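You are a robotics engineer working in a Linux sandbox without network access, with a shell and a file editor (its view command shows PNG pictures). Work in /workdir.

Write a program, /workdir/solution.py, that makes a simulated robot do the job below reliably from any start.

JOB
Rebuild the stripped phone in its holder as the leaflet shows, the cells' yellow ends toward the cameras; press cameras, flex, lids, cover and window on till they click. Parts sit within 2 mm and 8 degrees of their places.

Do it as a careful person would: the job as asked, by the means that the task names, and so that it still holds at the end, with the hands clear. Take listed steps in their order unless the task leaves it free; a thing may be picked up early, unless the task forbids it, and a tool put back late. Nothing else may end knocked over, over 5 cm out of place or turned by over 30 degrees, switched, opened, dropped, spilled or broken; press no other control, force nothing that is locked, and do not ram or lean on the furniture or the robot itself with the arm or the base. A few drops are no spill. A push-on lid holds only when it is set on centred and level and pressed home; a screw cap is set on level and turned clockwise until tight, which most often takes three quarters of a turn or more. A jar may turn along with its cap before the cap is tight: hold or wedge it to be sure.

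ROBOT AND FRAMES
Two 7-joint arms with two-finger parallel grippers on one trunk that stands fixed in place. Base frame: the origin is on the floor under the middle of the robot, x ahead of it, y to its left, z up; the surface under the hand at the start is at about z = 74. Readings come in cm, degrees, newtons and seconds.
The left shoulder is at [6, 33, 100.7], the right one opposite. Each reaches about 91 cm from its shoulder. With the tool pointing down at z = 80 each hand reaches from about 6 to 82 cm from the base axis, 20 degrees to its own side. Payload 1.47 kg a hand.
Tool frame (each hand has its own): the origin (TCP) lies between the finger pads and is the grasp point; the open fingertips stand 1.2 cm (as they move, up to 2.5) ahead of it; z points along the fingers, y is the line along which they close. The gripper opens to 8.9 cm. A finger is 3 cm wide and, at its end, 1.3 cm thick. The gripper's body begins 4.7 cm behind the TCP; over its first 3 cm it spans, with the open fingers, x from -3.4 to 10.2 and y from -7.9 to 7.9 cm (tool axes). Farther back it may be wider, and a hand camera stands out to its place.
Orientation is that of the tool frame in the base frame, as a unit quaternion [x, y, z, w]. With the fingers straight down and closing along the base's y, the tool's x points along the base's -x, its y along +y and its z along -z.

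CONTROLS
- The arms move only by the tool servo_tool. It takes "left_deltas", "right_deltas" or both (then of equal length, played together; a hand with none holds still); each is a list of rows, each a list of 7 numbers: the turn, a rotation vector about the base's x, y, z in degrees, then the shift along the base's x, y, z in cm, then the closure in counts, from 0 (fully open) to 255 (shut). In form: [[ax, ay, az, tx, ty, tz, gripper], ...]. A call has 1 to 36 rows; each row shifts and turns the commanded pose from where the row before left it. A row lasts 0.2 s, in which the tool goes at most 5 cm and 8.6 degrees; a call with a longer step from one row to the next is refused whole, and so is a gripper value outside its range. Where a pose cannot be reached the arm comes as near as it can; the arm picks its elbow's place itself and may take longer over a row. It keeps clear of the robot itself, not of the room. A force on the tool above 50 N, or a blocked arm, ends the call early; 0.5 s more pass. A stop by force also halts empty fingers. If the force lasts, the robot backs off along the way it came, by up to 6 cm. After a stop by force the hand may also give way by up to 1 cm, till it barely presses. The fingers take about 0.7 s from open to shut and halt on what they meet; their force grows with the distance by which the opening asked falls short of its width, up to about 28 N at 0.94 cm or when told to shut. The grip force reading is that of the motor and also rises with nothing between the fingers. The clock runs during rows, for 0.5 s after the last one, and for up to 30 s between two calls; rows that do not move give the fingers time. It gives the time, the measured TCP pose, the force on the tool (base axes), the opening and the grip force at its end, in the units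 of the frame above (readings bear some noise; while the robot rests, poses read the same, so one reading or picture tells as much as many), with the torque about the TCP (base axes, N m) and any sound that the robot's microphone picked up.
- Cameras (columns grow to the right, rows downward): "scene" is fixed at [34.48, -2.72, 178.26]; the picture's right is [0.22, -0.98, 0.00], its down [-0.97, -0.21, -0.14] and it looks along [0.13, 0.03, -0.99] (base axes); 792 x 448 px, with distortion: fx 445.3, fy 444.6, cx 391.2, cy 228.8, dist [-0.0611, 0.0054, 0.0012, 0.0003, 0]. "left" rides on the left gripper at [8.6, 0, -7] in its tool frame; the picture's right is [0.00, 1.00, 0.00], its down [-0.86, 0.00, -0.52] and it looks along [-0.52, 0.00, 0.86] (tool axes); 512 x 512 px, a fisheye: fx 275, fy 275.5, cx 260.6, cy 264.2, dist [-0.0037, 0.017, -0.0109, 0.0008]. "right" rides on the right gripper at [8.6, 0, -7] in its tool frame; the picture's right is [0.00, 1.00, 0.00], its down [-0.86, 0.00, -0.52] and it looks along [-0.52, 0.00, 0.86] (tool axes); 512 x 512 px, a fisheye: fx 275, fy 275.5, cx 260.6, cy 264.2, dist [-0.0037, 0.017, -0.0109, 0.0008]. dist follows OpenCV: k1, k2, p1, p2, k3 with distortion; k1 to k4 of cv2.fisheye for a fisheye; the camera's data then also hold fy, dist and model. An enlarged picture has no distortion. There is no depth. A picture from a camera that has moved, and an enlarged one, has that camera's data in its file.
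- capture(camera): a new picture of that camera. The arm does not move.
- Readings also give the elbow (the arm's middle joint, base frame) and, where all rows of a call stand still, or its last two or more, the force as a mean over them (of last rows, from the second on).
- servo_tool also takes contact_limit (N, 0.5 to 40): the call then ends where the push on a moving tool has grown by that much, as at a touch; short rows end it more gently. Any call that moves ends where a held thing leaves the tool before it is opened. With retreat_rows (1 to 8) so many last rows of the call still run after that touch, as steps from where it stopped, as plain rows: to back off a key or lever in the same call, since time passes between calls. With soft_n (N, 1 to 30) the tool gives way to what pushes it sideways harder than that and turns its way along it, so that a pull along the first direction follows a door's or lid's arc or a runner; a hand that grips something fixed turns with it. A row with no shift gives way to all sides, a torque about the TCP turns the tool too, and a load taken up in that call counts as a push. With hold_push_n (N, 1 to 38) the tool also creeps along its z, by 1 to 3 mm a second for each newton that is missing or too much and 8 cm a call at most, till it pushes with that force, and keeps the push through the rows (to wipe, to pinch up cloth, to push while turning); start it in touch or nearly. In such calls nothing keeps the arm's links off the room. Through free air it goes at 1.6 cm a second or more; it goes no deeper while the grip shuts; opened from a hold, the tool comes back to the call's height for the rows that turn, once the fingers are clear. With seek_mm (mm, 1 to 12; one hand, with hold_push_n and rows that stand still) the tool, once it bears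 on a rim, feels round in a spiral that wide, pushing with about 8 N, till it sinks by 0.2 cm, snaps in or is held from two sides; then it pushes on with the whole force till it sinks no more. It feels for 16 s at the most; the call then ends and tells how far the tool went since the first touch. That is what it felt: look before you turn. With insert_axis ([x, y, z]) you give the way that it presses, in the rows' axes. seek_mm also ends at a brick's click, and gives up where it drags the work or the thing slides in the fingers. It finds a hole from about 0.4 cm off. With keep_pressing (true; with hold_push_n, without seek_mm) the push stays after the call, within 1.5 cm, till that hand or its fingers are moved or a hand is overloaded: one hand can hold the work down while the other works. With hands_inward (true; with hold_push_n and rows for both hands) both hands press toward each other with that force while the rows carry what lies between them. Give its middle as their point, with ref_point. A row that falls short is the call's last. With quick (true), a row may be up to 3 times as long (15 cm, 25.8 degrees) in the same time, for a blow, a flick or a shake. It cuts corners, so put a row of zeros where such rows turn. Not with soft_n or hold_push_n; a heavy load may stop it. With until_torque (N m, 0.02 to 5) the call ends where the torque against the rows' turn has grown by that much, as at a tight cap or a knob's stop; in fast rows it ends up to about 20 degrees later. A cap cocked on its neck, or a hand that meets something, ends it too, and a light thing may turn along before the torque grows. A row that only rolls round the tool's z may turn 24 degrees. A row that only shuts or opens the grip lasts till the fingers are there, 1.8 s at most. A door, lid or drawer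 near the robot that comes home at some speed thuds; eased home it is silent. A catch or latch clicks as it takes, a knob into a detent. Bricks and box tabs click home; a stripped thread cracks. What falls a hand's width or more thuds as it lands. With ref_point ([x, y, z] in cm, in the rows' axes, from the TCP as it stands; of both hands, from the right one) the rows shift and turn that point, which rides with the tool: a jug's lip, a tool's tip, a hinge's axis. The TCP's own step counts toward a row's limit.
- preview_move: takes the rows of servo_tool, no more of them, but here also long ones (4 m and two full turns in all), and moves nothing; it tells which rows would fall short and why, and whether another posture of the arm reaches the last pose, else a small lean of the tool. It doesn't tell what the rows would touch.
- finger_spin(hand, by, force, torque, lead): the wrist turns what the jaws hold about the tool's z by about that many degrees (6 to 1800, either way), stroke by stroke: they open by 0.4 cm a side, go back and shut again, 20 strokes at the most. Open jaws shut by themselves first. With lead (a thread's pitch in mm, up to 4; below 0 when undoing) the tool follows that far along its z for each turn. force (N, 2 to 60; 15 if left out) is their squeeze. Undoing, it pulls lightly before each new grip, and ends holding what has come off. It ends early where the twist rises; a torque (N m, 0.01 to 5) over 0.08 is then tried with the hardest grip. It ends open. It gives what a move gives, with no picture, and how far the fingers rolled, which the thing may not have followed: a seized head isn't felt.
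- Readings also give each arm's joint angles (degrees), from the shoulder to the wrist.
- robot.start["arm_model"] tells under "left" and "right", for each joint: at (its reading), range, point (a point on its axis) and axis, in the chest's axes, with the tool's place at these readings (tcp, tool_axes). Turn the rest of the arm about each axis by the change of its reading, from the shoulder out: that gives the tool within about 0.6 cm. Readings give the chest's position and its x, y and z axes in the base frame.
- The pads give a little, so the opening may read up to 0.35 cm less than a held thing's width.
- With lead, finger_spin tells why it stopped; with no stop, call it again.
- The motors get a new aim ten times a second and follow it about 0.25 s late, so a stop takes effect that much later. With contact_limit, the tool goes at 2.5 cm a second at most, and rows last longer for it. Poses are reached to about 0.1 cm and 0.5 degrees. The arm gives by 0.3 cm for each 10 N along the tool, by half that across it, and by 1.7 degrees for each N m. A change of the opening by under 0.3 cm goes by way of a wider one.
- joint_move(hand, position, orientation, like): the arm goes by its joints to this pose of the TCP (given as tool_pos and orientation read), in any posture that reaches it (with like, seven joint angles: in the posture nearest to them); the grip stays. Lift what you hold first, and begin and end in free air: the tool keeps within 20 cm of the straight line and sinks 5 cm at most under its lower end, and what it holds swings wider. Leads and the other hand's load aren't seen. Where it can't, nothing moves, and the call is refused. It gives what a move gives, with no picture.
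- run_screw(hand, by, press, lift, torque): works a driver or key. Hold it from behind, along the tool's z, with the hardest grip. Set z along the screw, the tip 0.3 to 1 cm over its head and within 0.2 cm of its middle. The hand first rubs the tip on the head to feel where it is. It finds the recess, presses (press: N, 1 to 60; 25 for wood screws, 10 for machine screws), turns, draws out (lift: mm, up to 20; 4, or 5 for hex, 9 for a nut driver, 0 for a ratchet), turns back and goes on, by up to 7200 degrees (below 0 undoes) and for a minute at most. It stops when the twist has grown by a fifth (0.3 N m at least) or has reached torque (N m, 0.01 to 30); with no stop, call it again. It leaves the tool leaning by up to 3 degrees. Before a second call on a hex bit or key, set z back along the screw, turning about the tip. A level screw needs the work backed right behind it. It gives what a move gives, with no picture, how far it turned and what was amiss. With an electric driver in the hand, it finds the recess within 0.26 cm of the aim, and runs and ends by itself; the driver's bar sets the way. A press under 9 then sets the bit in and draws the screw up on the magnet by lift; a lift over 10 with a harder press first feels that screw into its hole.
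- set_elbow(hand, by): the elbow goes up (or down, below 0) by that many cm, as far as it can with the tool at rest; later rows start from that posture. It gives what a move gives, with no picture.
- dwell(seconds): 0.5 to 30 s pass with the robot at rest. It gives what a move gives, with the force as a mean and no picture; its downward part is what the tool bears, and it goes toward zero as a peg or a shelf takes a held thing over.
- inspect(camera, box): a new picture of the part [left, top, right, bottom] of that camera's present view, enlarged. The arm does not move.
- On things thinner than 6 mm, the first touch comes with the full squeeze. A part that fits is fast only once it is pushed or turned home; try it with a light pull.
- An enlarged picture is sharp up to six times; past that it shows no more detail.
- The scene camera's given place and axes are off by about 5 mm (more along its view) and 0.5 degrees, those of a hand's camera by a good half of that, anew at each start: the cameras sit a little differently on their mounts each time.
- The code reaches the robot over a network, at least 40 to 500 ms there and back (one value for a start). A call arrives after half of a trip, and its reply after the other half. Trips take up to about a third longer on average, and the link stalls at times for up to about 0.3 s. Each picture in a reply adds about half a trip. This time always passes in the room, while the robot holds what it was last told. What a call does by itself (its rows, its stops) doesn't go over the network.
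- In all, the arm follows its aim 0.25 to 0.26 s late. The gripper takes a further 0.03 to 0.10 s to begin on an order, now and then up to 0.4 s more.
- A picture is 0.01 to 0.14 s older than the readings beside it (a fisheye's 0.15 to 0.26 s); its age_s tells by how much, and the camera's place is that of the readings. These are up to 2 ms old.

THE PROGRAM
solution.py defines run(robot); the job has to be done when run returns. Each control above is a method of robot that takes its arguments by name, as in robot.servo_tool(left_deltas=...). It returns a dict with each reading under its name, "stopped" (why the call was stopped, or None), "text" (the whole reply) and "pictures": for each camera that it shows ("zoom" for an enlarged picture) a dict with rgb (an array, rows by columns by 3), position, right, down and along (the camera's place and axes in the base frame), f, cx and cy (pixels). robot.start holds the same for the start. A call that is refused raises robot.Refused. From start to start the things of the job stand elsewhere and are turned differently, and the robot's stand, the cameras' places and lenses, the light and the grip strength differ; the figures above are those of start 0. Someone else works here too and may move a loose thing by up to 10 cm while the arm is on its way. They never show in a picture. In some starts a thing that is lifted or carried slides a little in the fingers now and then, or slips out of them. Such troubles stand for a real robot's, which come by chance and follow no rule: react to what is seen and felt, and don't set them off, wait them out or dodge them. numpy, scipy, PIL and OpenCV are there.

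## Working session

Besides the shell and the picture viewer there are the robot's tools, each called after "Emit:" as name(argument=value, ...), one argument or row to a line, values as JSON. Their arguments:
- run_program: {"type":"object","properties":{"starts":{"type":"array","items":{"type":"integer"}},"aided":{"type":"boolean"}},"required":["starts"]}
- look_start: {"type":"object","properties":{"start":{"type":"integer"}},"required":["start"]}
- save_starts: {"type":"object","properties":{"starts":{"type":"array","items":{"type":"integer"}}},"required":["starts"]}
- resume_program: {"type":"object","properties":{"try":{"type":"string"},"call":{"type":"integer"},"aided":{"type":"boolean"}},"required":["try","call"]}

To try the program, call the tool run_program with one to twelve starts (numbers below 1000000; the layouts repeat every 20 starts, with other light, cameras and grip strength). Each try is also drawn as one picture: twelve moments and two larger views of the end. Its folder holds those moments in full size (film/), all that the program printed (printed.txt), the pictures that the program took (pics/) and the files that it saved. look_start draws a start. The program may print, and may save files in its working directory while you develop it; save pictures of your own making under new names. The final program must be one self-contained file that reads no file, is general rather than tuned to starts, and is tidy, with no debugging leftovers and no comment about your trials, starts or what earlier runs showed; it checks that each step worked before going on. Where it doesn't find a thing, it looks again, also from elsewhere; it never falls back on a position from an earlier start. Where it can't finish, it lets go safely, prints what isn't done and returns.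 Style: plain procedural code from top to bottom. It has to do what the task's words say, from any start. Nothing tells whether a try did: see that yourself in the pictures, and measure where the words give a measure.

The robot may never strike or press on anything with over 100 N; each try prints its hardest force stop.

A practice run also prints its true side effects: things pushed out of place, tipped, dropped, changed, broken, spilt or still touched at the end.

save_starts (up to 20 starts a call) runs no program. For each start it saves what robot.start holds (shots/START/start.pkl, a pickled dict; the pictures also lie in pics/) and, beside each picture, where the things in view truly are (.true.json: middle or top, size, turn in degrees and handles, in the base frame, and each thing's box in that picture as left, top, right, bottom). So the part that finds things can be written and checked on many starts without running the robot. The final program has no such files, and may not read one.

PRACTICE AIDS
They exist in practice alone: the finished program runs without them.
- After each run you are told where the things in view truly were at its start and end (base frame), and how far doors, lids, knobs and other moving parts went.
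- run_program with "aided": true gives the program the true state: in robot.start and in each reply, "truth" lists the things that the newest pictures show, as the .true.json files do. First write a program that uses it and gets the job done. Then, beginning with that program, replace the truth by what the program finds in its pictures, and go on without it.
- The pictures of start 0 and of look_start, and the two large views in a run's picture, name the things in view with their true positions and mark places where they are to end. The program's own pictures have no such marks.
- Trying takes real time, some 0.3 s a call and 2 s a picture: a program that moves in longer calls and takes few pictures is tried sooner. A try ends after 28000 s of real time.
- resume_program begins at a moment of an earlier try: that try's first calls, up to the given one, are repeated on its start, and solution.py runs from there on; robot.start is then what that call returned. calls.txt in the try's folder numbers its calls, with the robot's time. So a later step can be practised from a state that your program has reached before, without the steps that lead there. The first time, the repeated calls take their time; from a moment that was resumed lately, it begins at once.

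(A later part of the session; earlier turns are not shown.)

```bash
cd /workdir && cat src/f_arm.py
```

```text
# ---------------------------------------------------------------------------------------------
# The arms
# ---------------------------------------------------------------------------------------------
# A hand's pose is its tool's, turned so that z points up and the camera sits at -x. The fingers
# close along y.

FLIP = np.diag([-1.0, 1.0, -1.0, 1.0])
CAMERA = FLIP @ pose_at((8.6, 0, -7), axes=turn((0, -31.16, 0)) @ turn((0, 0, 90)))
SHOULDER = np.array([6.0, 33.0, 100.7])
UPPER_ARM, FOREARM, WRIST_OUT, WRIST_UP = 29.77, 35.12, 7.6, 24.7
ELBOW_OFFSETS = (10.16, 22.91)      # the second and fourth joints' zeros against straight links
OPENING, FINGER_WIDTH, FINGER_THICKNESS = 8.89, 3.0, 1.3


def tip_drop(width):
    """How far the fingertips stand below the hand's origin: they swing on links."""
    return np.sqrt(5.5 ** 2 - (width / 2 - 0.9) ** 2) - 3.0


def finger_solids(pose, width):
    """Boxes round the fingers, as far as they hide things from the hand's camera."""
    blocks = [(0, side * (width / 2 + thick / 2 + 0.03), 3.1, thick, 0, rise - tip_drop(width), 3.0, None)
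              for side in (-1, 1) for thick, rise in ((0.9, 0.05), (1.4, 1.5), (3.0, 3.5))]
    return solids_of(blocks, pose)


def tool_pose(reply, name):
    axes = Rotation.from_quat(reply[name + "_orientation"]).as_matrix()
    return pose_at(reply[name + "_tool_pos"], axes=axes) @ FLIP


def new_hand(start, name):
    return dict(name=name, side=1 if name == "left" else -1, aim=tool_pose(start, name), asked=OPENING,
                reading=start, lens=start["pictures"][name], mount=CAMERA, gain=np.ones(3, np.float32))


def angle_about(axis, start, end):
    return np.degrees(np.arctan2(axis @ np.cross(start, end), start @ end))


def posture(hand, pose):
    """The joint angles that bring the hand to the pose with the elbow straight up from the line
    between shoulder and wrist. None where the pose is out of reach."""
    side, back = hand["side"], pose[:3, 2]
    forearm = flange = apply(pose, UP * WRIST_UP) - SHOULDER * (1, side, 1)
    for _ in range(1 if back[2] > 0.999 else 4):
        offset = unit(forearm - back * (forearm @ back))
        x, y, z = flange - WRIST_OUT * offset
        heading, out, span = np.arctan2(y, x), np.hypot(x, y), np.linalg.norm((x, y, z))
        if out < 14 or span > UPPER_ARM + FOREARM - 0.8:
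            return None
        lift = np.arctan2(out, z) - np.arccos((UPPER_ARM ** 2 + span ** 2 - FOREARM ** 2) / (2 * UPPER_ARM * span))
        bend = np.pi - np.arccos((UPPER_ARM ** 2 + FOREARM ** 2 - span ** 2) / (2 * UPPER_ARM * FOREARM))
        second, fourth = np.degrees(lift) - ELBOW_OFFSETS[0], np.degrees(bend) + ELBOW_OFFSETS[1]
        pitch = np.radians(second + fourth)
        forearm = np.array([np.sin(pitch) * np.cos(heading), np.sin(pitch) * np.sin(heading), np.cos(pitch)])
    fifth = angle_about(forearm, np.array([-np.sin(heading), np.cos(heading), 0]), np.cross(back, offset))
    seventh = angle_about(back, -offset, pose[:3, 0])
    return np.array([-side * np.degrees(heading), second, 0, fourth, -side * fifth, np.degrees(np.arccos(-back @ forearm)), side * seventh])


def elbow_clear(job, hand, joints):
    """Whether the elbow keeps off the wall on the right at all of these joint angles."""
    first, second = np.radians(np.transpose(joints)[:2])
    y = hand["side"] * (SHOULDER[1] - UPPER_ARM * np.sin(second + np.radians(ELBOW_OFFSETS[0])) * np.sin(first))
    return np.min(y) > job["holder"][1, 3] - 35.3


def within_reach(job, hand, pose):
    """Whether the arm gets there without a wrung wrist, and without the elbow, the hand or the
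    camera standing out toward the wall on the right or the leaflet behind the work."""
    joints = posture(hand, pose)
    if joints is None or abs(joints[6]) > 160 or not elbow_clear(job, hand, joints):
        return False
    camera, place = apply(pose, CAMERA[:3, 3]) - job["holder"][:3, 3], (pose - job["holder"])[:3, 3]
    return camera[0] < max(21, place[0] + 3) and min(camera[1], place[1] - 3) > -40


def touched(reply):
    return "row's line" in str(reply["stopped"])


def width_of(hand):
    return hand["reading"][hand["name"] + "_width"]


def arrived(job, hand, reply, goal):
    """Note any click, and where the hand is now aimed: after a touch, on the line it followed."""
    job["clicks"] += any(sound in str(reply.get("heard")) for sound in ("snap", "click"))
    read = tool_pose(reply, hand["name"])
    if touched(reply):
        way = unit((goal - hand["aim"])[:3, 3])
        goal = shifted(goal, way * (way @ (read - goal)[:3, 3]))
    elif reply["stopped"]:
        goal = read
    hand.update(reading=reply, aim=goal)
    return reply


def move(job, hand, goal=None, width=None, step=3.0, rest=1, wait=0, **options):
    """Go straight to the goal and ask the fingers for the width; wait and rest are the rows that
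    stand still before and after."""
    goal = hand["aim"] if goal is None else goal
    before = 255 * (1 - hand["asked"] / OPENING)
    hand["asked"] = hand["asked"] if width is None else float(np.clip(width, 0, OPENING))
    closure = 255 * (1 - hand["asked"] / OPENING)
    change = np.r_[turn_of(goal @ inverse(hand["aim"])), goal[:3, 3] - hand["aim"][:3, 3]]
    count = int(np.clip(np.ceil(max(np.linalg.norm(change[:3]) / 6, np.linalg.norm(change[3:]) / step)), 1, 36 - rest - wait))
    still = [0.0] * 6
    rows = [[*still, before]] * wait + [[*(change / count).tolist(), closure]] * count + [[*still, closure]] * rest
    reply = job["robot"].servo_tool(**{hand["name"] + "_deltas": rows}, **options)
    return arrived(job, hand, reply, goal)


def swing(job, hand, goal):
    """Go to the goal by the joints. Gives why the hand did not get there, if it did not."""
    try:
        reply = job["robot"].joint_move(
            hand=hand["name"], position=goal[:3, 3].tolist(), like=posture(hand, goal).tolist(),
            orientation=Rotation.from_matrix((goal @ FLIP)[:3, :3]).as_quat().tolist())
    except job["robot"].Refused as refusal:
        return str(refusal)
    return arrived(job, hand, reply, goal)["stopped"]


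def at_height(pose, z):
    return shifted(pose, UP * (z - pose[2, 3]))


def travel_height(job):
    """The height of the hand at which what it holds clears the phone."""
    return job["holder"][2, 3] + 5.0


def upright(pose):
    return pose_at(pose[:3, 3], yaw_of(pose))


def leaning(pose, lean):
    """The pose leaning about the line along which the fingers close; above zero, away from the camera."""
    return pose @ pose_at(NONE, axes=turn((0, lean, 0)))


def rise(job, hand, width=None):
    """Lift the hand to the travel height, and there stand it up if it leans far."""
    reply = None
    if hand["aim"][2, 3] < travel_height(job) - 1.0 or width is not None:
        reply = move(job, hand, at_height(hand["aim"], max(travel_height(job), hand["aim"][2, 3])), width, rest=0)
    return move(job, hand, upright(hand["aim"]), rest=0) if tilt_of(hand["aim"]) > 15 else reply


def park(job, hand):
    """Lift the hand and put it aside, out of the other's way."""
    if job["busy"] is hand:
        job["busy"] = None
        rise(job, hand)
        swing(job, hand, inner_pose(job, hand, shifted(hand["aim"], UP * 3)))
    swing(job, hand, pose_at((32, 58, 104), 180) if hand["side"] > 0 else pose_at((45, -34, 104), -90))


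def inner_pose(job, hand, pose):
    """The nearest pose in the open middle of the table, with the arm half stretched and the wrist
    turned about the same."""
    middle, shoulder = job["holder"][:2, 3], SHOULDER[:2] * (1, hand["side"])
    out = np.clip(pose[:2, 3], middle + (-50, -26), middle + (10, 28)) - shoulder
    place = shoulder + unit(out) * np.clip(np.linalg.norm(out), 40, 64)
    inner = pose_at(np.r_[place, pose[2, 3]], yaw_of(pose))
    there, here = posture(hand, inner), posture(hand, pose)
    roll = here[6] if here is not None and abs(here[6]) > 110 else there[6]
    return inner @ pose_at(NONE, hand["side"] * wrap(roll - there[6]))


def travel(job, hand, goal):
    """Bring the hand through free air to the goal: by way of the middle of the table where the
    wrist has far to turn or the elbow would swing out. Gives why it stopped, if it did."""
    if tilt_of(goal) > 15:
        return travel(job, hand, upright(goal)) or move(job, hand, goal, contact_limit=8)["stopped"]
    if job["busy"] not in (None, hand):
        park(job, job["busy"])
    job["busy"] = hand
    reply = rise(job, hand)
    if reply and reply["stopped"]:
        return reply["stopped"]
    legs, here, there = [goal], posture(hand, hand["aim"]), posture(hand, goal)
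    if here is None or abs(here[6] - there[6]) > 45 or not elbow_clear(job, hand, np.linspace(here, there, 9)):
        legs = [inner_pose(job, hand, hand["aim"]), inner_pose(job, hand, goal), goal]
    for leg in legs:
        near = np.linalg.norm(leg[:3, 3] - goal[:3, 3]) < 1 or np.linalg.norm(leg[:3, 3] - hand["aim"][:3, 3]) < 1
        if leg is goal or not near:
            stopped = swing(job, hand, leg)
            if stopped:
                return stopped


def picture_of(job, hand, box):
    """An enlarged view from the hand's camera."""
    picture = job["robot"].inspect(camera=hand["name"], box=[int(v) for v in box])["pictures"]["zoom"]
    axes = Rotation.from_matrix(np.transpose([picture[k] for k in ("right", "down", "along")])).as_matrix()
    told, read = pose_at(picture["position"], axes=axes) @ inverse(CAMERA), tool_pose(hand["reading"], hand["name"])
    pose = pose_at((told + read)[:3, 3] / 2, axes=turn(turn_of(told @ inverse(read)) / 2) @ read[:3, :3])
    return dict(rgb=picture["rgb"] * hand["gain"], pose=pose @ hand["mount"], f=picture["f"], hand=pose,
                centre=np.array([picture["cx"], picture["cy"]]), fingers=finger_solids(pose, width_of(hand)))


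def look_at(job, hand, middle, radius):
    """An enlarged view of what lies within the radius of a point."""
    lens, size = hand["lens"], hand["lens"]["rgb"].shape[0]
    x, y, z = apply(inverse(hand["aim"] @ hand["mount"]), middle)
    off = np.hypot(x, y) + 1e-6
    pixel = np.array([lens["cx"], lens["cy"]]) + lens["f"] * np.arctan2(off, z) * np.array([x, y]) / off
    half = int(np.clip(lens["f"] * np.arctan2(radius, np.hypot(off, z)), 42, 150))
    corner = np.clip(pixel - half, 0, size - 2 * half).astype(int)
    return picture_of(job, hand, (*corner, *(corner + 2 * half)))
```

```bash
cd /workdir && cat src/g_look.py
```

```text
# ---------------------------------------------------------------------------------------------
# Looking about
# ---------------------------------------------------------------------------------------------
# The job is a dict: robot, hands, the busy hand, the holder's pose, the seats that are filled, the
# parts that were lost, and the loose things seen so far, each a dict of name, pose and score.

OVERVIEW_BOX, SURVEY_BOX, FINGERS_BOX = (130, 40, 390, 300), (150, 4, 370, 224), (112, 140, 412, 440)


def finger_edges():
    """The outline of the open fingers as the hand's camera sees it, in the hand's frame."""
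    lines = [((1.4, 4.417, 1.9), (1.4, 4.417, -0.8), (1, -1, 0), 14), ((1, 4.445, -1.058), (-1, 4.445, -1.058), (0, -1, -1), 12),
             ((-1.5, 4.85, -1.036), (-1.5, 5.15, -1.036), (-1, 0, -1), 6), ((-1.5, 5.2, 0.2), (-1.5, 5.2, -0.9), (-1, 1, 0), 10)]
    rows = []
    for side in (1, -1):
        for *vectors, count in lines:
            start, end, out = np.array(vectors, float) * (1, side, 1)
            rows += [[point, unit(end - start), unit(out), unit(CAMERA[:3, 3]), NONE, unit(np.ones(3))]
                     for point in np.linspace(start, end, count)]
    return np.array(rows)


def table_level(job):
    return job["holder"][2, 3] - FLOOR_HEIGHT


def seat_pose(job, seat):
    return job["holder"] @ pose_at(SEATS[seat][1])


def part_of(thing):
    return PART_OF.get(thing["name"], thing["name"])


def middle_of(thing):
    return apply(thing["pose"], UP * MODELS[thing["name"]]["height"] / 2)


def phone_solids(job, grow=0.0):
    return [solid for seat in job["filled"] for solid in solids_of(SHAPES[SEATS[seat][0]], seat_pose(job, seat), grow)]


def balance(hand, views):
    """Set the camera's gain so that the table, which fills most of the views, has its usual colour."""
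    gain = (TABLE_COLOUR / np.median([np.median(view["rgb"][::4, ::4], (0, 1)) for view in views], 0)).astype(np.float32)
    hand["gain"] = hand["gain"] * gain
    for view in views:
        view["rgb"] *= gain


def holder_in(view, z, low, high):
    """The holder's pose in the view and the share of its edges that show there."""
    model = MODELS["holder"]
    rough = [match for plan in busy_plans(view, z, low, high) for match in rough_poses(plan, "holder", count=2)]
    fits = [fit([view], model["edges"], model["blocks"], pose @ pose_at(NONE, yaw), (1, 1, 1, 0.5, 0.5, 10), (0.5, 0.3, 0.2, 0.1))
            for _, pose in sorted(rough, key=lambda match: -match[0])[:3] for yaw in (0, 180)]
    return max(fits, key=lambda found: found[1], default=(None, 0.0))


def find_holder(job, hand):
    """Look down from high up, from one place after another, till the holder shows."""
    for x, y in ((44, 7), (56, 7), (44, 22), (56, 20), (44, -8)):
        swing(job, hand, pose_at((x, y * hand["side"], 104), 180))
        job["busy"] = hand
        view = picture_of(job, hand, OVERVIEW_BOX)
        balance(hand, [view])
        pose, share = holder_in(view, 74 + FLOOR_HEIGHT, np.array([15, -50]), np.array([85, 50]))
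        if share > 0.7:
            return pose_at(pose[:3, 3], yaw_of(pose))
    raise RuntimeError("the holder was not found")


def calibrate(job, hand):
    """Measure how the camera sits on the hand: its tilt from the level phone, its place from the
    fingers. Gives the holder's pose as this hand sees it."""
    model, fingers = MODELS["holder"], finger_edges()
    walls = np.concatenate([FLOOR_EDGES, *WALLS.values()])
    mounts, seen = [], []
    for yaw in (45, 135, -135, -45, 90, 180, 0, -90):
        pose = pose_at(job["holder"][:3, 3] + UP * 7.4, hand["side"] * yaw) @ pose_at((5, 0, 0))
        if len(mounts) == 2 or not within_reach(job, hand, pose) or travel(job, hand, pose):
            continue
        move(job, hand, width=OPENING)
        view = picture_of(job, hand, OVERVIEW_BOX)
        holder, _ = holder_in(view, job["holder"][2, 3], job["holder"][:2, 3] - 12, job["holder"][:2, 3] + 12)
        if holder is None:
            continue
        holder, share = fit([view], walls, model["blocks"], holder, (1, 1, 1, 1, 1, 3), (0.08, 0.05, 0.04, 0.03))
        level = turn(np.degrees(np.cross(holder[:3, 2], UP)))
        camera = inverse(view["hand"]) @ pose_at(view["pose"][:3, 3], axes=level @ view["pose"][:3, :3])
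        own = dict(picture_of(job, hand, FINGERS_BOX), pose=camera, fingers=[])
        off, fingers_share = fit([own], fingers, [], np.eye(4), (0.5, 0.5, 0.5, 0.08, 0.08, 0.4), (1.0, 0.6, 0.3, 0.15, 0.08, 0.04, 0.03))
        if min(share, fingers_share) > 0.7:
            mounts.append(inverse(off) @ camera)
            seen.append((view["hand"], inverse(view["pose"]) @ holder))
    if not mounts:
        raise RuntimeError(f"the {hand['name']} camera could not be calibrated")
    hand["mount"] = mean_pose(mounts)
    return [pose @ hand["mount"] @ holder for pose, holder in seen]


def mean_pose(poses):
    axes = Rotation.from_matrix([pose[:3, :3] for pose in poses]).mean().as_matrix()
    return pose_at(np.mean([pose[:3, 3] for pose in poses], 0), axes=axes)


def overhead(job, point):
    """A hand and its pose, as a list, from which its camera looks straight down on the point."""
    middle = job["holder"][:3, 3]
    poses = [pose_at(np.r_[point[:2], middle[2] + 17.4], yaw) @ pose_at((8.6, 0, 0)) for yaw in (0, 90, 180, 270)]
    poses.sort(key=lambda pose: np.linalg.norm(pose[:2, 3] - middle[:2] + (3, 0)))
    hands = sorted(job["hands"], key=lambda hand: -hand["side"] * point[1])
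    return [(hand, pose) for hand in hands for pose in poses if within_reach(job, hand, pose)][:1]


def survey_poses(job):
    """A hand and a pose for each view of a grid that covers the table round the holder."""
    places = [(x, y, 0) for row, y in enumerate((-34, -18, -2, 14, 28)) for x in (16, 2, -12)[::1 - 2 * (row % 2)]]
    return [choice for place in places for choice in overhead(job, job["holder"][:3, 3] + place)]


def wanted(job):
    """The names of the parts that are not in the phone yet, as often as they occur."""
    return [name for seat, (name, _) in SEATS.items() if seat not in job["filled"]]


def stands_on_table(job, view, thing):
    """Toward the leaflet, a part has table round it and a drawing has not."""
    middle, radius = middle_of(thing), MODELS[thing["name"]]["radius"]
    if middle[0] < job["holder"][0, 3] + 19:
        return True
    ring = middle + (radius + 0.8) * turn(np.arange(0, 360, 15)[:, None] * UP)[:, 0]
    colours = colour_index(sample(view["rgb"], project(view, ring)[0][None]))
    return LIKENESS[list(COLOURS).index("table"), colours].mean() > 90


def ways_of(job, part):
    """The shapes in which to look for a part: once it is lost, it may lie on any face."""
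    return [part, *FALLEN[part]] if part in job["lost"] else [part]


def sightings(view, plans, name, level, tilts, doubt):
    """The few things in the plans that look most like the shape with its foot at about the level."""
    model = MODELS[name]
    rough = [match for plan in plans for match in rough_poses(plan, name, tilts, count=3 if len(plans) == 1 else 2)]
    for merit, pose in sorted(rough, key=lambda match: -match[0])[:3]:
        sight = view["pose"][:3, 3] - pose[:3, 3]
        pose = shifted(pose, sight * (level - pose[2, 3]) / sight[2])
        pose, share = track([view], name, pose, doubt, FINE[:3] * max(1, model["size"] / 2.5))
        yield dict(name=name, pose=pose, score=share * np.sqrt(merit * colour_match(view, model, pose)))


def things_on_table(job, view):
    """Whatever looks like one of the wanted parts on the table, in a view from overhead."""
    middle, table = job["holder"][:3, 3], table_level(job)
    plans = list(busy_plans(view, table + 0.5, middle[:2] - (22, 46), middle[:2] + (29, 42)))
    names = {name for part in (*wanted(job), "rest") for name in ways_of(job, part)}
    things = [thing for name in names for thing in sightings(view, plans, name, table, (0,), (1, 1, 0.3, 2, 2, 20))]
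    for thing in things:
        x, y, _ = np.abs(apply(inverse(job["holder"]), middle_of(thing)))
        if (x < 8.2 and y < 3.8) or (x < 0.8 and y < 7.2):
            thing["score"] *= 0.5
    return [thing for thing in things if stands_on_table(job, view, thing)]


def things_on_phone(job, view):
    """Whatever looks like a lost part on the phone or its holder, in a view from overhead."""
    level = job["holder"][:3, 3] + UP * 0.2
    if not in_picture(view, project(view, level)[0], -100):
        return []
    plans = [plan_round(view, level + UP * 0.6, np.array([10.0, 7.0]))]
    return [thing for part in job["lost"] & {*wanted(job)} for name in ways_of(job, part)
            for thing in sightings(view, plans, name, level[2], (0, 18), (1, 1, 0.7, 8, 8, 20))]


def is_fitted(job, thing):
    """Whether the sighting is of a part that already sits in the phone."""
    return any(SEATS[seat][0] == part_of(thing) and np.linalg.norm((seat_pose(job, seat) - thing["pose"])[:2, 3]) < 1.2
               and abs(wrap(yaw_of(thing["pose"]) - yaw_of(job["holder"]), 180)) < 10 for seat in job["filled"])


def remember(job, views):
    """Add what the views show to what is known, best first, each thing once."""
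    things = [thing for view in views for thing in things_on_table(job, view) + things_on_phone(job, view)]
    things = job["loose"] + [thing for thing in things if thing["score"] > 0.15 and not is_fitted(job, thing)]
    job["loose"] = []
    for thing in sorted(things, key=lambda thing: -thing["score"]):
        if not any(part_of(other) == part_of(thing) and covers(other, middle_of(thing), 0.3) for other in job["loose"]):
            job["loose"].append(thing)


def covers(thing, point, margin=0.0):
    """Whether the thing lies over or under the point."""
    flat = pose_at(middle_of(thing), yaw_of(thing["pose"]))
    return depth_in(SHAPES[thing["name"]][0], apply(inverse(flat), point)) > -margin


def believed(job):
    """The sightings that best account for the parts: no more of a kind than there are, and none
    that is only a poorer reading of another."""
    left, chosen = wanted(job) + ["rest"], []
    for second_round in (False, True):
        for thing in job["loose"]:
            shared = any(covers(other, middle_of(thing)) for other in chosen)
            if part_of(thing) in left and not any(other is thing for other in chosen) and (second_round or not shared):
                left.remove(part_of(thing))
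                chosen.append(thing)
    return chosen


def others(job, thing):
    return [other for other in job["loose"] if other is not thing]


def forget(job, thing):
    job["loose"] = others(job, thing)


def survey(job):
    """Look over the whole table, first with the busy hand and then with the other."""
    poses = survey_poses(job)
    for hand in sorted(job["hands"], key=lambda hand: hand is not job["busy"]):
        own = [pose for chosen, pose in poses if chosen is hand][::-hand["side"]]
        views = [picture_of(job, hand, SURVEY_BOX) for pose in own[::-1] if not travel(job, hand, pose)]
        if views:
            balance(hand, views)
        remember(job, views)


def glance(job, hand, pose):
    if not travel(job, hand, pose):
        remember(job, [picture_of(job, hand, SURVEY_BOX)])


def look_for(job, part, point):
    """Look down on the place where the part was lost or left to fall."""
    job["lost"].add(part)
    job["missed"] = point
    for hand, pose in overhead(job, point):
        glance(job, hand, pose)


def track(views, name, pose, doubt, reaches=FINE):
    """Fit a part's edges from a near guess."""
    return fit(views, MODELS[name]["edges"], SHAPES[name], pose, doubt, reaches)


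def recognise(job, views, name, pose, doubt, reaches):
    """Fit a shape from a near guess. Its score asks for its edges and its colours, and that it is
    not sunk in the table or the phone."""
    model = MODELS[name]
    pose, _ = track(views, name, pose, doubt, reaches)
    pose, share = fit_among(views, model["edges"], SHAPES[name], pose, doubt, (), grid((-0.15, 0, 0.15), (-0.15, 0, 0.15)))
    colours = min(1.0, 2.5 * np.mean([colour_match(view, model, pose) for view in views]))
    points = apply(pose, model["spots"][model["spots"][:, 2] > model["height"] - 0.01]) - UP * 0.08
    sunk = hidden(points, points + UP, solids_of(SHAPES["holder"] + FIXTURES, job["holder"]) + phone_solids(job)).mean()
    return pose, share * colours * (1 - sunk) * (pose[2, 3] > table_level(job) - 0.35) * (tilt_of(pose) < 60)


def lying_flat(job, view, name, middle):
    """The best fit of the shape as lying flat on the table near the point."""
    model = MODELS[name]
    plan = plan_round(view, np.r_[middle[:2], table_level(job) + model["height"]], model["radius"] + 1.5)
    fits = [recognise(job, [view], name, pose, (1, 1, 0.12, 0.4, 0.4, 20), FINE[:3] * max(1, model["size"] / 2.5))
            for _, pose in rough_poses(plan, name, count=2)]
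    return max(fits, key=lambda found: found[1], default=(pose_at(middle), 0.0))


def lying_anyhow(job, views, name, middle, guess):
    """The best fit of the shape at any height and tilt, from views of different sides."""
    model = MODELS[name]
    reaches, doubt = FINE[:3] * max(1, model["size"] / 2.5), (1, 1, 1, 15, 15, 20)
    tilts = (0, 18, 35, 50) if model["radius"] < 2.5 else (0, 12)
    fits = [recognise(job, views, name, guess, doubt, (0.3, *reaches))]
    for view in views:
        plan = plan_round(view, middle + UP * 0.4, model["radius"] + 1.5)
        for _, pose in rough_poses(plan, name, tilts, count=2):
            pose, _ = track([view], name, pose, doubt, reaches)
            sight = unit(view["pose"][:3, 3] - pose[:3, 3])
            starts = [shifted(pose, sight * along) for along in np.arange(-2.1, 2.2, 0.3)]
            pose = max(starts, key=lambda start: track(views, name, start, np.full(6, 0.01), (0.15,))[1])
            fits.append(recognise(job, views, name, pose, doubt, (0.25, *reaches)))
    return max(fits, key=lambda found: found[1])


def evidence(views, name, pose, score):
    """By how many edges a fit is borne out more than not: a marked face beats a plain one."""
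    return (score - 0.5) * sum(len(visible_edges(view, MODELS[name]["edges"], pose, SHAPES[name], ())) for view in views)


def is_flat(job, pose):
    return abs(pose[2, 3] - table_level(job)) < 0.25 and tilt_of(pose) < 2.5


def on_table(job, pose):
    return pose_at(np.r_[pose[:2, 3], table_level(job)], yaw_of(pose))


def viewpoints(job, hand, point):
    """Poses at the travel height from which the hand's camera sees the point past open fingers."""
    level = np.r_[point[:2], travel_height(job)]
    poses = [pose_at(level, yaw_of(hand["aim"]) + yaw) @ pose_at((ahead, 0, 0))
             for ahead in (0, 8, -5) for yaw in (0, 90, -90, 45, -45, 135, -135, 180)]
    return [pose for pose in poses if within_reach(job, hand, pose)]


def second_view(job, hand, first, point, radius):
    """A view of the point from another side than the first, as a list; empty if there is none."""
    for pose in viewpoints(job, hand, point):
        if np.linalg.norm(apply(pose, CAMERA[:3, 3]) - first["pose"][:3, 3]) > 7 and not travel(job, hand, pose):
            return [look_at(job, hand, point, radius)]
    return []


def measure(job, hand, thing):
    """Measure the thing from where the hand is, and from a second side unless it plainly lies
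    flat on the table. Gives whether it is there; if not, it is forgotten."""
    if hand["asked"] < OPENING:
        move(job, hand, width=OPENING)
    part, middle = part_of(thing), middle_of(thing)
    radius = 1.15 * MODELS[part]["radius"] + 1.5
    views = [look_at(job, hand, middle, radius)]
    fits = {name: lying_flat(job, views[0], name, middle) for name in ways_of(job, part)}
    if len(fits) > 1 or fits[part][1] < 0.78 or not is_flat(job, fits[part][0]) or crowded(job, thing):
        views += second_view(job, hand, views[0], middle, radius)
        fits = {name: lying_anyhow(job, views, name, middle, guess) for name, (guess, _) in fits.items()}
    names = [name for name, (_, score) in fits.items() if score > (0.45 if name == part else 0.65)]
    if not names:
        forget(job, thing)
        return False
    name = max(names, key=lambda name: evidence(views, name, *fits[name]))
    pose, score = fits[name]
    flat = is_flat(job, pose) or (name != part and pose[2, 3] < table_level(job) + 0.25 and not crowded(job, thing))
    thing.update(name=name, pose=on_table(job, pose) if flat else pose, flat=flat, score=1 + score)
    remember(job, [])
    return True


def footprint(thing, margin):
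    """Points round the thing's outline as seen from above, at a margin from it."""
    _, _, length, width, radius = SHAPES[thing["name"]][0][:5]
    points = [point for point, _ in outline(length + 2 * margin, width + 2 * margin, radius + margin, 0.3)]
    return apply(pose_at(middle_of(thing), yaw_of(thing["pose"])), points)


def obstacles(job, but=None):
    solids = solids_of(SHAPES["holder"] + FIXTURES, job["holder"]) + phone_solids(job)
    for thing in believed(job):
        if thing is not but:
            solids += solids_of(SHAPES[thing["name"]], thing["pose"], 0.05)
    return solids


def crowded(job, thing):
    """Whether the thing is so near another that one may lie on the other."""
    points = np.r_[footprint(thing, 0.3), [middle_of(thing)]]
    return top_under(points, obstacles(job, thing), 0.0) > 0


def sight_phone(job, view, solids):
    """The phone's pose in a close view, from its holder, its empty pockets and its parts."""
    edges = [HOLDER_EDGES] + [walls for seat, walls in WALLS.items() if seat not in job["filled"]]
    for seat in job["filled"]:
        placed = moved_edges(MODELS[SEATS[seat][0]]["edges"], pose_at(SEATS[seat][1]))
        edges.append(placed[placed[:, 0, 2] > 0.4])
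    shifts = grid((-0.13, 0, 0.13), (-0.13, 0, 0.13)) @ view["pose"][:3, :3].T
    doubt = (0.1, 0.1, 0.07, 0.08, 0.08, 0.08)
    return fit_among([view], np.concatenate(edges), SHAPES["holder"], job["holder"], doubt, phone_solids(job, -0.02) + solids, shifts)
```

```bash
cd /workdir && cat src/h_handle.py
```

```text
# ---------------------------------------------------------------------------------------------
# Gripping
# ---------------------------------------------------------------------------------------------

SLACK = 0.5             # by which the fingers are wider than a part as they come down over it
SQUEEZE = 0.45          # by which they are asked to be narrower, for about 11 N
LEAST_DEPTH = 0.33      # the pads begin 0.2 above the fingertips


def grips_on(job, name, pose, solids, slack):
    """The ways to take a part at the pose by its highest block. Each has a point between the
    fingertips, level with the block's top, and the room for the fingers below that point."""
    blocks = sorted((block for block in SHAPES[name] if block[6] > block[5]), key=lambda block: block[6])
    x, y, length, width, _, _, top, _ = blocks[-1]
    solids = solids + solids_of(blocks[:-1], pose)
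    grips = []
    for yaw in range(0, 360, 15 if period_of(name) == 1 else 90):
        span, across = (length, width) if yaw % 180 == 0 else (width, length)
        if across > 6:
            continue
        axes = pose[:3, :3] @ turn(UP * yaw)
        slant = np.arcsin(abs(axes[2, 1]))
        centred = pose_at(apply(pose, (x, y, top)), np.degrees(np.arctan2(-axes[0, 1], axes[1, 1])))
        spare = 1.0 if period_of(name) == 1 else min(abs(FINGER_WIDTH - span) / 2 + 0.2, 1.0)
        outer = np.linspace(across / 2 + 0.05, (across + slack) / 2 + FINGER_THICKNESS, 7)
        prints = grid(np.linspace(-0.5, 0.5, 17) * (FINGER_WIDTH + 0.25), np.r_[outer, -outer])
        for offset in np.linspace(-spare, spare, 9):
            point = centred @ pose_at((offset, 0, 0))
            room = point[2, 3] - top_under(apply(point, prints), solids, table_level(job))
            grips.append(dict(yaw=yaw, offset=offset, point=point, width=across, room=room, slant=slant, lean=0,
                              need=LEAST_DEPTH + across / 2 * np.sin(slant)))
    return grips


def leaned(grip, lean):
    return dict(grip, point=leaning(grip["point"], lean), lean=lean)


def hand_at(grip, depth):
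    """The hand's pose when its tips reach the depth below the grip's point."""
    corner = np.sin(np.radians(abs(grip["lean"]))) * FINGER_WIDTH / 2
    return shifted(grip["point"] @ pose_at(UP * tip_drop(grip["width"])), UP * (corner - depth))


def above(job, pose):
    return at_height(pose, travel_height(job))


def strain(job, hand, pose):
    """A small cost for a stretched arm, a wrung wrist and a change of hands; infinite if the
    hand cannot come down on the pose."""
    if not (within_reach(job, hand, pose) and within_reach(job, hand, above(job, pose))):
        return np.inf
    out = np.linalg.norm(pose[:2, 3] - SHOULDER[:2] * (1, hand["side"]))
    roll = posture(hand, pose)[6]
    return 0.004 * max(out - 55, 0) + 0.0003 * abs(roll) + 0.03 * (hand is not job["busy"])


def cheapest(plans):
    return min((plan for plan in plans if plan["cost"] < np.inf), key=lambda plan: plan["cost"], default=None)


def plan_fitting(job, thing, seat):
    """The best hand and grip for taking a part that lies flat straight to its seat, or None."""
    name, solids = thing["name"], obstacles(job, thing)
    takes = [grip for grip in grips_on(job, name, thing["pose"], solids, SLACK) if grip["room"] > LEAST_DEPTH]
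    puts = grips_on(job, name, seat_pose(job, seat), solids, 0.3)
    plans = []
    for hand in job["hands"]:
        own = [[(grip, strain(job, hand, hand_at(grip, 0.4))) for grip in grips] for grips in (takes, puts)]
        for take, take_cost in own[0]:
            for put, put_cost in own[1]:
                if abs(take["offset"] - put["offset"]) < 1e-6 and (take["yaw"] - put["yaw"]) % period_of(name) == 0:
                    depth = min(take["room"], float(np.clip(put["room"] - 0.05, 0.45, 0.6)))
                    gap = max(depth - put["room"], 0)
                    camera = np.linalg.norm(apply(put["point"], CAMERA[:3, 3])[:2] - job["holder"][:2, 3])
                    cost = gap + max(0.4 - depth, 0) + 0.08 * abs(take["offset"]) + 0.004 * camera + take_cost + put_cost
                    plans.append(dict(cost=cost, hand=hand, take=take, put=put, depth=depth, gap=gap))
    return cheapest(plans)


def plan_taking(job, thing):
    """The best hand and grip for only lifting the part, or None. To reach far the hand may lean."""
    plans = []
    for upright in grips_on(job, thing["name"], thing["pose"], obstacles(job, thing), SLACK):
        depth = min(upright["room"], max(min(MODELS[thing["name"]]["height"] + 0.05, 0.6), upright["need"] + 0.25))
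        cost = 3 * max(upright["need"] + 0.07 - depth, 0) + upright["slant"] + 0.08 * abs(upright["offset"])
        for hand in job["hands"]:
            for lean in (0, 4, -4, 8, -8, 12, -12):
                grip = leaned(upright, lean)
                effort = strain(job, hand, hand_at(grip, depth))
                if effort < np.inf:
                    plans.append(dict(cost=cost + effort + 0.03 * abs(lean), hand=hand, take=grip, depth=max(depth, grip["need"])))
                    break
    return cheapest(plans)


def holding(hand):
    return width_of(hand) > hand["asked"] + SQUEEZE / 3


def take(job, thing, plan):
    """Grip the thing as planned and lift it. Gives its pose in the hand's frame, or None."""
    hand, grip, name, depth = plan["hand"], plan["take"], thing["name"], plan["depth"]
    radius = MODELS[name]["radius"] + 0.9
    goal = hand_at(grip, depth)
    if (np.abs(above(job, goal) - hand["aim"]).max() > 0.3 or hand is not job["busy"]) and travel(job, hand, above(job, goal)):
        return None
    move(job, hand, above(job, goal), grip["width"] + SLACK + 0.3 * (not thing["flat"]), rest=0)
    move(job, hand, shifted(goal, UP * (depth + 0.5 + 2 * grip["slant"])), step=0.5, contact_limit=5)

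    # Centre the fingers on the part as it lies now.
    view = look_at(job, hand, middle_of(thing), radius)
    doubt = (0.3, 0.3, 0.05, 0.2, 0.2, 3) if thing["flat"] else (0.3, 0.3, 0.1, 1, 1, 2)
    pose, share = track([view], name, thing["pose"], doubt, (0.3, *FINE))
    if share < 0.45:
        return None
    miss = (pose @ inverse(thing["pose"]) @ goal - view["hand"])[:3, 3]
    twist = wrap(yaw_of(pose) - yaw_of(thing["pose"])) * (period_of(name) > 1)
    goal = pose_at(hand["aim"][:3, 3] + miss, axes=turn(UP * twist) @ hand["aim"][:3, :3])
    move(job, hand, at_height(goal, hand["aim"][2, 3]), rest=0)

    # Take the depth from a touch on what the part lies on, where the fingers have room for that.
    spare, push = grip["room"] - depth, {}
    if thing["flat"] and spare < 0.4:
        move(job, hand, shifted(goal, -UP * (spare + 0.3)), step=0.1, contact_limit=2)
        if spare > 0.12:
            move(job, hand, shifted(hand["aim"], UP * spare), rest=0)
        else:
            depth, push = grip["room"], dict(wait=4, hold_push_n=1.5, insert_axis=[0, 0, -1])
    else:
        move(job, hand, goal, step=0.1, contact_limit=2)
    move(job, hand, width=grip["width"] * np.cos(grip["slant"]) - SQUEEZE, rest=3, **push)
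    if not holding(hand) or width_of(hand) > grip["width"] + 0.25 + grip["slant"]:
        return None

    move(job, hand, shifted(hand["aim"], UP * 1.2), step=0.4)
    held = inverse(hand_at(grip, depth - 0.02)) @ thing["pose"]
    if thing["flat"]:
        view = look_at(job, hand, apply(hand["aim"] @ held, UP * 0.3), radius)
        pose, share = track([view], name, view["hand"] @ held, (0.2, 0.2, 0.04, 1, 1, 1.5), (0.25, *FINE))
        held = inverse(view["hand"]) @ pose if share > 0.45 else None
    return held if holding(hand) else None


def let_go(job, hand):
    """Open the fingers a little and lift them clear."""
    move(job, hand, width=max(width_of(hand) + 0.4, hand["asked"]), rest=2)
    move(job, hand, shifted(hand["aim"], UP * 1.0), step=0.5, rest=0)
    rise(job, hand)


def free_places(job, hand, thing, held, suits):
    """Poses of the hand that would lay the held thing on bare table that suits it, away from where
    it lay: the roomiest and nearest first."""
    solids, middle = obstacles(job, thing) + solids_of(SHAPES[thing["name"]], thing["pose"]), job["holder"][:3, 3]
    _, _, length, width = SHAPES[thing["name"]][0][:4]
    spots = at_height(job["holder"], table_level(job) - held[2, 3])[:3, 3] + grid(range(-13, 12, 2), range(-30, 27, 2))
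    beyond = np.maximum(np.linalg.norm(spots[:, :2] - SHOULDER[:2] * (1, -1), axis=1) - 62, 0)
    spots = spots[np.argsort(np.linalg.norm(spots - hand["aim"][:3, 3], axis=1) + 10 * beyond)]
    yaws = sorted(range(0, 360, 20), key=lambda yaw: abs(wrap(yaw - yaw_of(hand["aim"]))))
    for margin in (3.0, 1.8, 0.8):
        area = grid(*(np.arange(-side / 2 - margin, side / 2 + margin + 0.2, 0.4) for side in (length, width)))
        for spot in spots:
            if top_under(spot + grid((-0.7, 0, 0.7), (-0.7, 0, 0.7)) * margin, solids, 0.0):
                continue
            for pose in (pose_at(spot, yaw) for yaw in yaws):
                lying = on_table(job, pose @ held)
                points = apply(lying, area)
                if points[:, 0].min() > middle[0] - 19 and not top_under(points, solids, 0.0) and strain(job, hand, pose) < 0.15 and suits(lying):
                    yield pose


def lower(job, hand, z):
    """Bring the hand down till what it holds touches, at about the height z."""
    move(job, hand, at_height(hand["aim"], z + 2.0), step=1.0, rest=0, contact_limit=4)
    move(job, hand, at_height(hand["aim"], z - 1.0), step=0.15, contact_limit=2)


def lay_down(job, hand, thing, held, suits=lambda pose: True):
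    """Lay the held thing on a free place, and look for it if it is lost on the way."""
    pose = next(free_places(job, hand, thing, held, suits), at_height(hand["aim"], table_level(job) - held[2, 3]))
    forget(job, thing)
    travel(job, hand, above(job, pose))
    if holding(hand):
        lower(job, hand, pose[2, 3])
    kept, lying = holding(hand), on_table(job, hand["aim"] @ held)
    let_go(job, hand)
    if kept:
        job["loose"].insert(0, dict(name=thing["name"], pose=lying, score=0.95))
    else:
        look_for(job, part_of(thing), lying[:3, 3])


def clear_sightings(job, thing):
    """Forget a part that has been taken up, and the poorer readings of it."""
    job["loose"] = [other for other in job["loose"] if other is not thing and (other["score"] > 0.5 or not covers(thing, middle_of(other), 0.5))]


def set_aside(job, thing, **options):
    """Take the thing from wherever it lies, and lay it flat where there is room round it."""
    plan = plan_taking(job, thing)
    held = take(job, thing, plan) if plan else None
    if held is not None:
        clear_sightings(job, thing)
        lay_down(job, plan["hand"], thing, held, **options)
    elif plan:
        thing.pop("flat")
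        let_go(job, plan["hand"])


# ---------------------------------------------------------------------------------------------
# Righting a part that has fallen over
# ---------------------------------------------------------------------------------------------
# The hand takes the part with a corner of its fingers while it leans far to one side, and sets it
# down leaning to the other. That rolls the part onto its next face.

FAR_LEAN, CAMERA_LEAN = 65, 39      # as far as the hand's body and its camera clear the table


@cache
def hull_of(width):
    """Points on those sides of the hand that come low when it leans."""
    def line(x, half, z):
        return grid((x,), np.linspace(-half, half, 2 + int(2.5 * half))) + UP * z

    fingers = [line(x, width / 2 + 2 + max(z, 0), z) for x in (-1.5, 1.5) for z in np.arange(-2, 4.7, 0.8)]
    camera = [line(x, 2.5, 6) for x in np.arange(-10.2, -3, 0.8)]
    return np.concatenate([*fingers, *camera, line(-3.4, 7, 4.7), *(line(3.4 + z // 12, 7, z) for z in np.arange(4.7, 29, 1.5))])


def hand_clear(job, pose, width, solids):
    """Whether the leaning hand keeps off the robot, the leaflet, the wall and all on the table."""
    points = apply(pose, hull_of(width))
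    x, y, _ = (points - job["holder"][:3, 3]).T
    inside = points[:, 0].min() > 20 and x.max() < 21 and y.min() > -40 and y[points[:, 2] < travel_height(job)].max() < 33
    return inside and not hidden(points - UP * 0.4, points + UP, solids).any()


def plan_rolling(job, name, pose, solids):
    """The best hand and grip for rolling a shape over where it lies at the pose, or None. Rolls
    toward the right come first, so that one carries on from the other."""
    top, plans = MODELS[name]["height"], []
    for yaw in range(0, 360, 180 if "on its" in name else 15 if period_of(name) == 1 else 90):
        length, width = SHAPES[name][0][2:4] if yaw % 180 == 0 else SHAPES[name][0][3:1:-1]
        slender = length > 6 * top or "board" in name
        inside = max(min(length - 0.15, 0.8 if period_of(name) == 1 else 0.5), length - 2.4)
        offset = length / 2 - inside - FINGER_WIDTH / 2 * np.cos(np.radians(FAR_LEAN))
        grip = dict(yaw=yaw, offset=offset, point=pose @ pose_at(UP * top, yaw) @ pose_at((offset, 0, 0)), width=width, room=top, slant=0)
        back = min(np.degrees(np.arcsin((length - inside + 0.3) / FINGER_WIDTH)), CAMERA_LEAN if slender else 90 - FAR_LEAN)
        start, end = hand_at(leaned(grip, FAR_LEAN), top), hand_at(leaned(grip, -back), top)
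        if width > 6 or not (hand_clear(job, start, width, solids) and hand_clear(job, end, width, solids)):
            continue
        for hand in job["hands"]:
            if hand["side"] * pose[1, 3] > -8 and within_reach(job, hand, start):
                cost = sum(strain(job, hand, stage) for stage in (start, leaning(start, -FAR_LEAN / 2), upright(start), end))
                cost += (yaw_of(start) < 0) - slender * length
                plans.append(dict(cost=cost, hand=hand, take=leaned(grip, FAR_LEAN), depth=top, end=end))
    return cheapest(plans)


def roll_over(job, thing):
    """Roll the thing onto its next face; where there is no room for that, move it to where there is."""
    name, solids = thing["name"], obstacles(job, thing)
    plan = plan_rolling(job, name, thing["pose"], [(pose, half + 0.2) for pose, half in solids]) if thing["flat"] else None
    if plan is None:
        solids = [(pose, half + (1.2, 1.2, 0.2)) for pose, half in solids]
        return set_aside(job, thing, suits=lambda pose: plan_rolling(job, name, pose, solids))
    hand = plan["hand"]
    if take(job, thing, plan) is not None:
        move(job, hand, above(job, hand["aim"]), step=1.0, rest=0)
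        move(job, hand, above(job, plan["end"]), contact_limit=8)
        lower(job, hand, plan["end"][2, 3])
    let_go(job, hand)
    forget(job, thing)
    look_for(job, part_of(thing), middle_of(thing))
```

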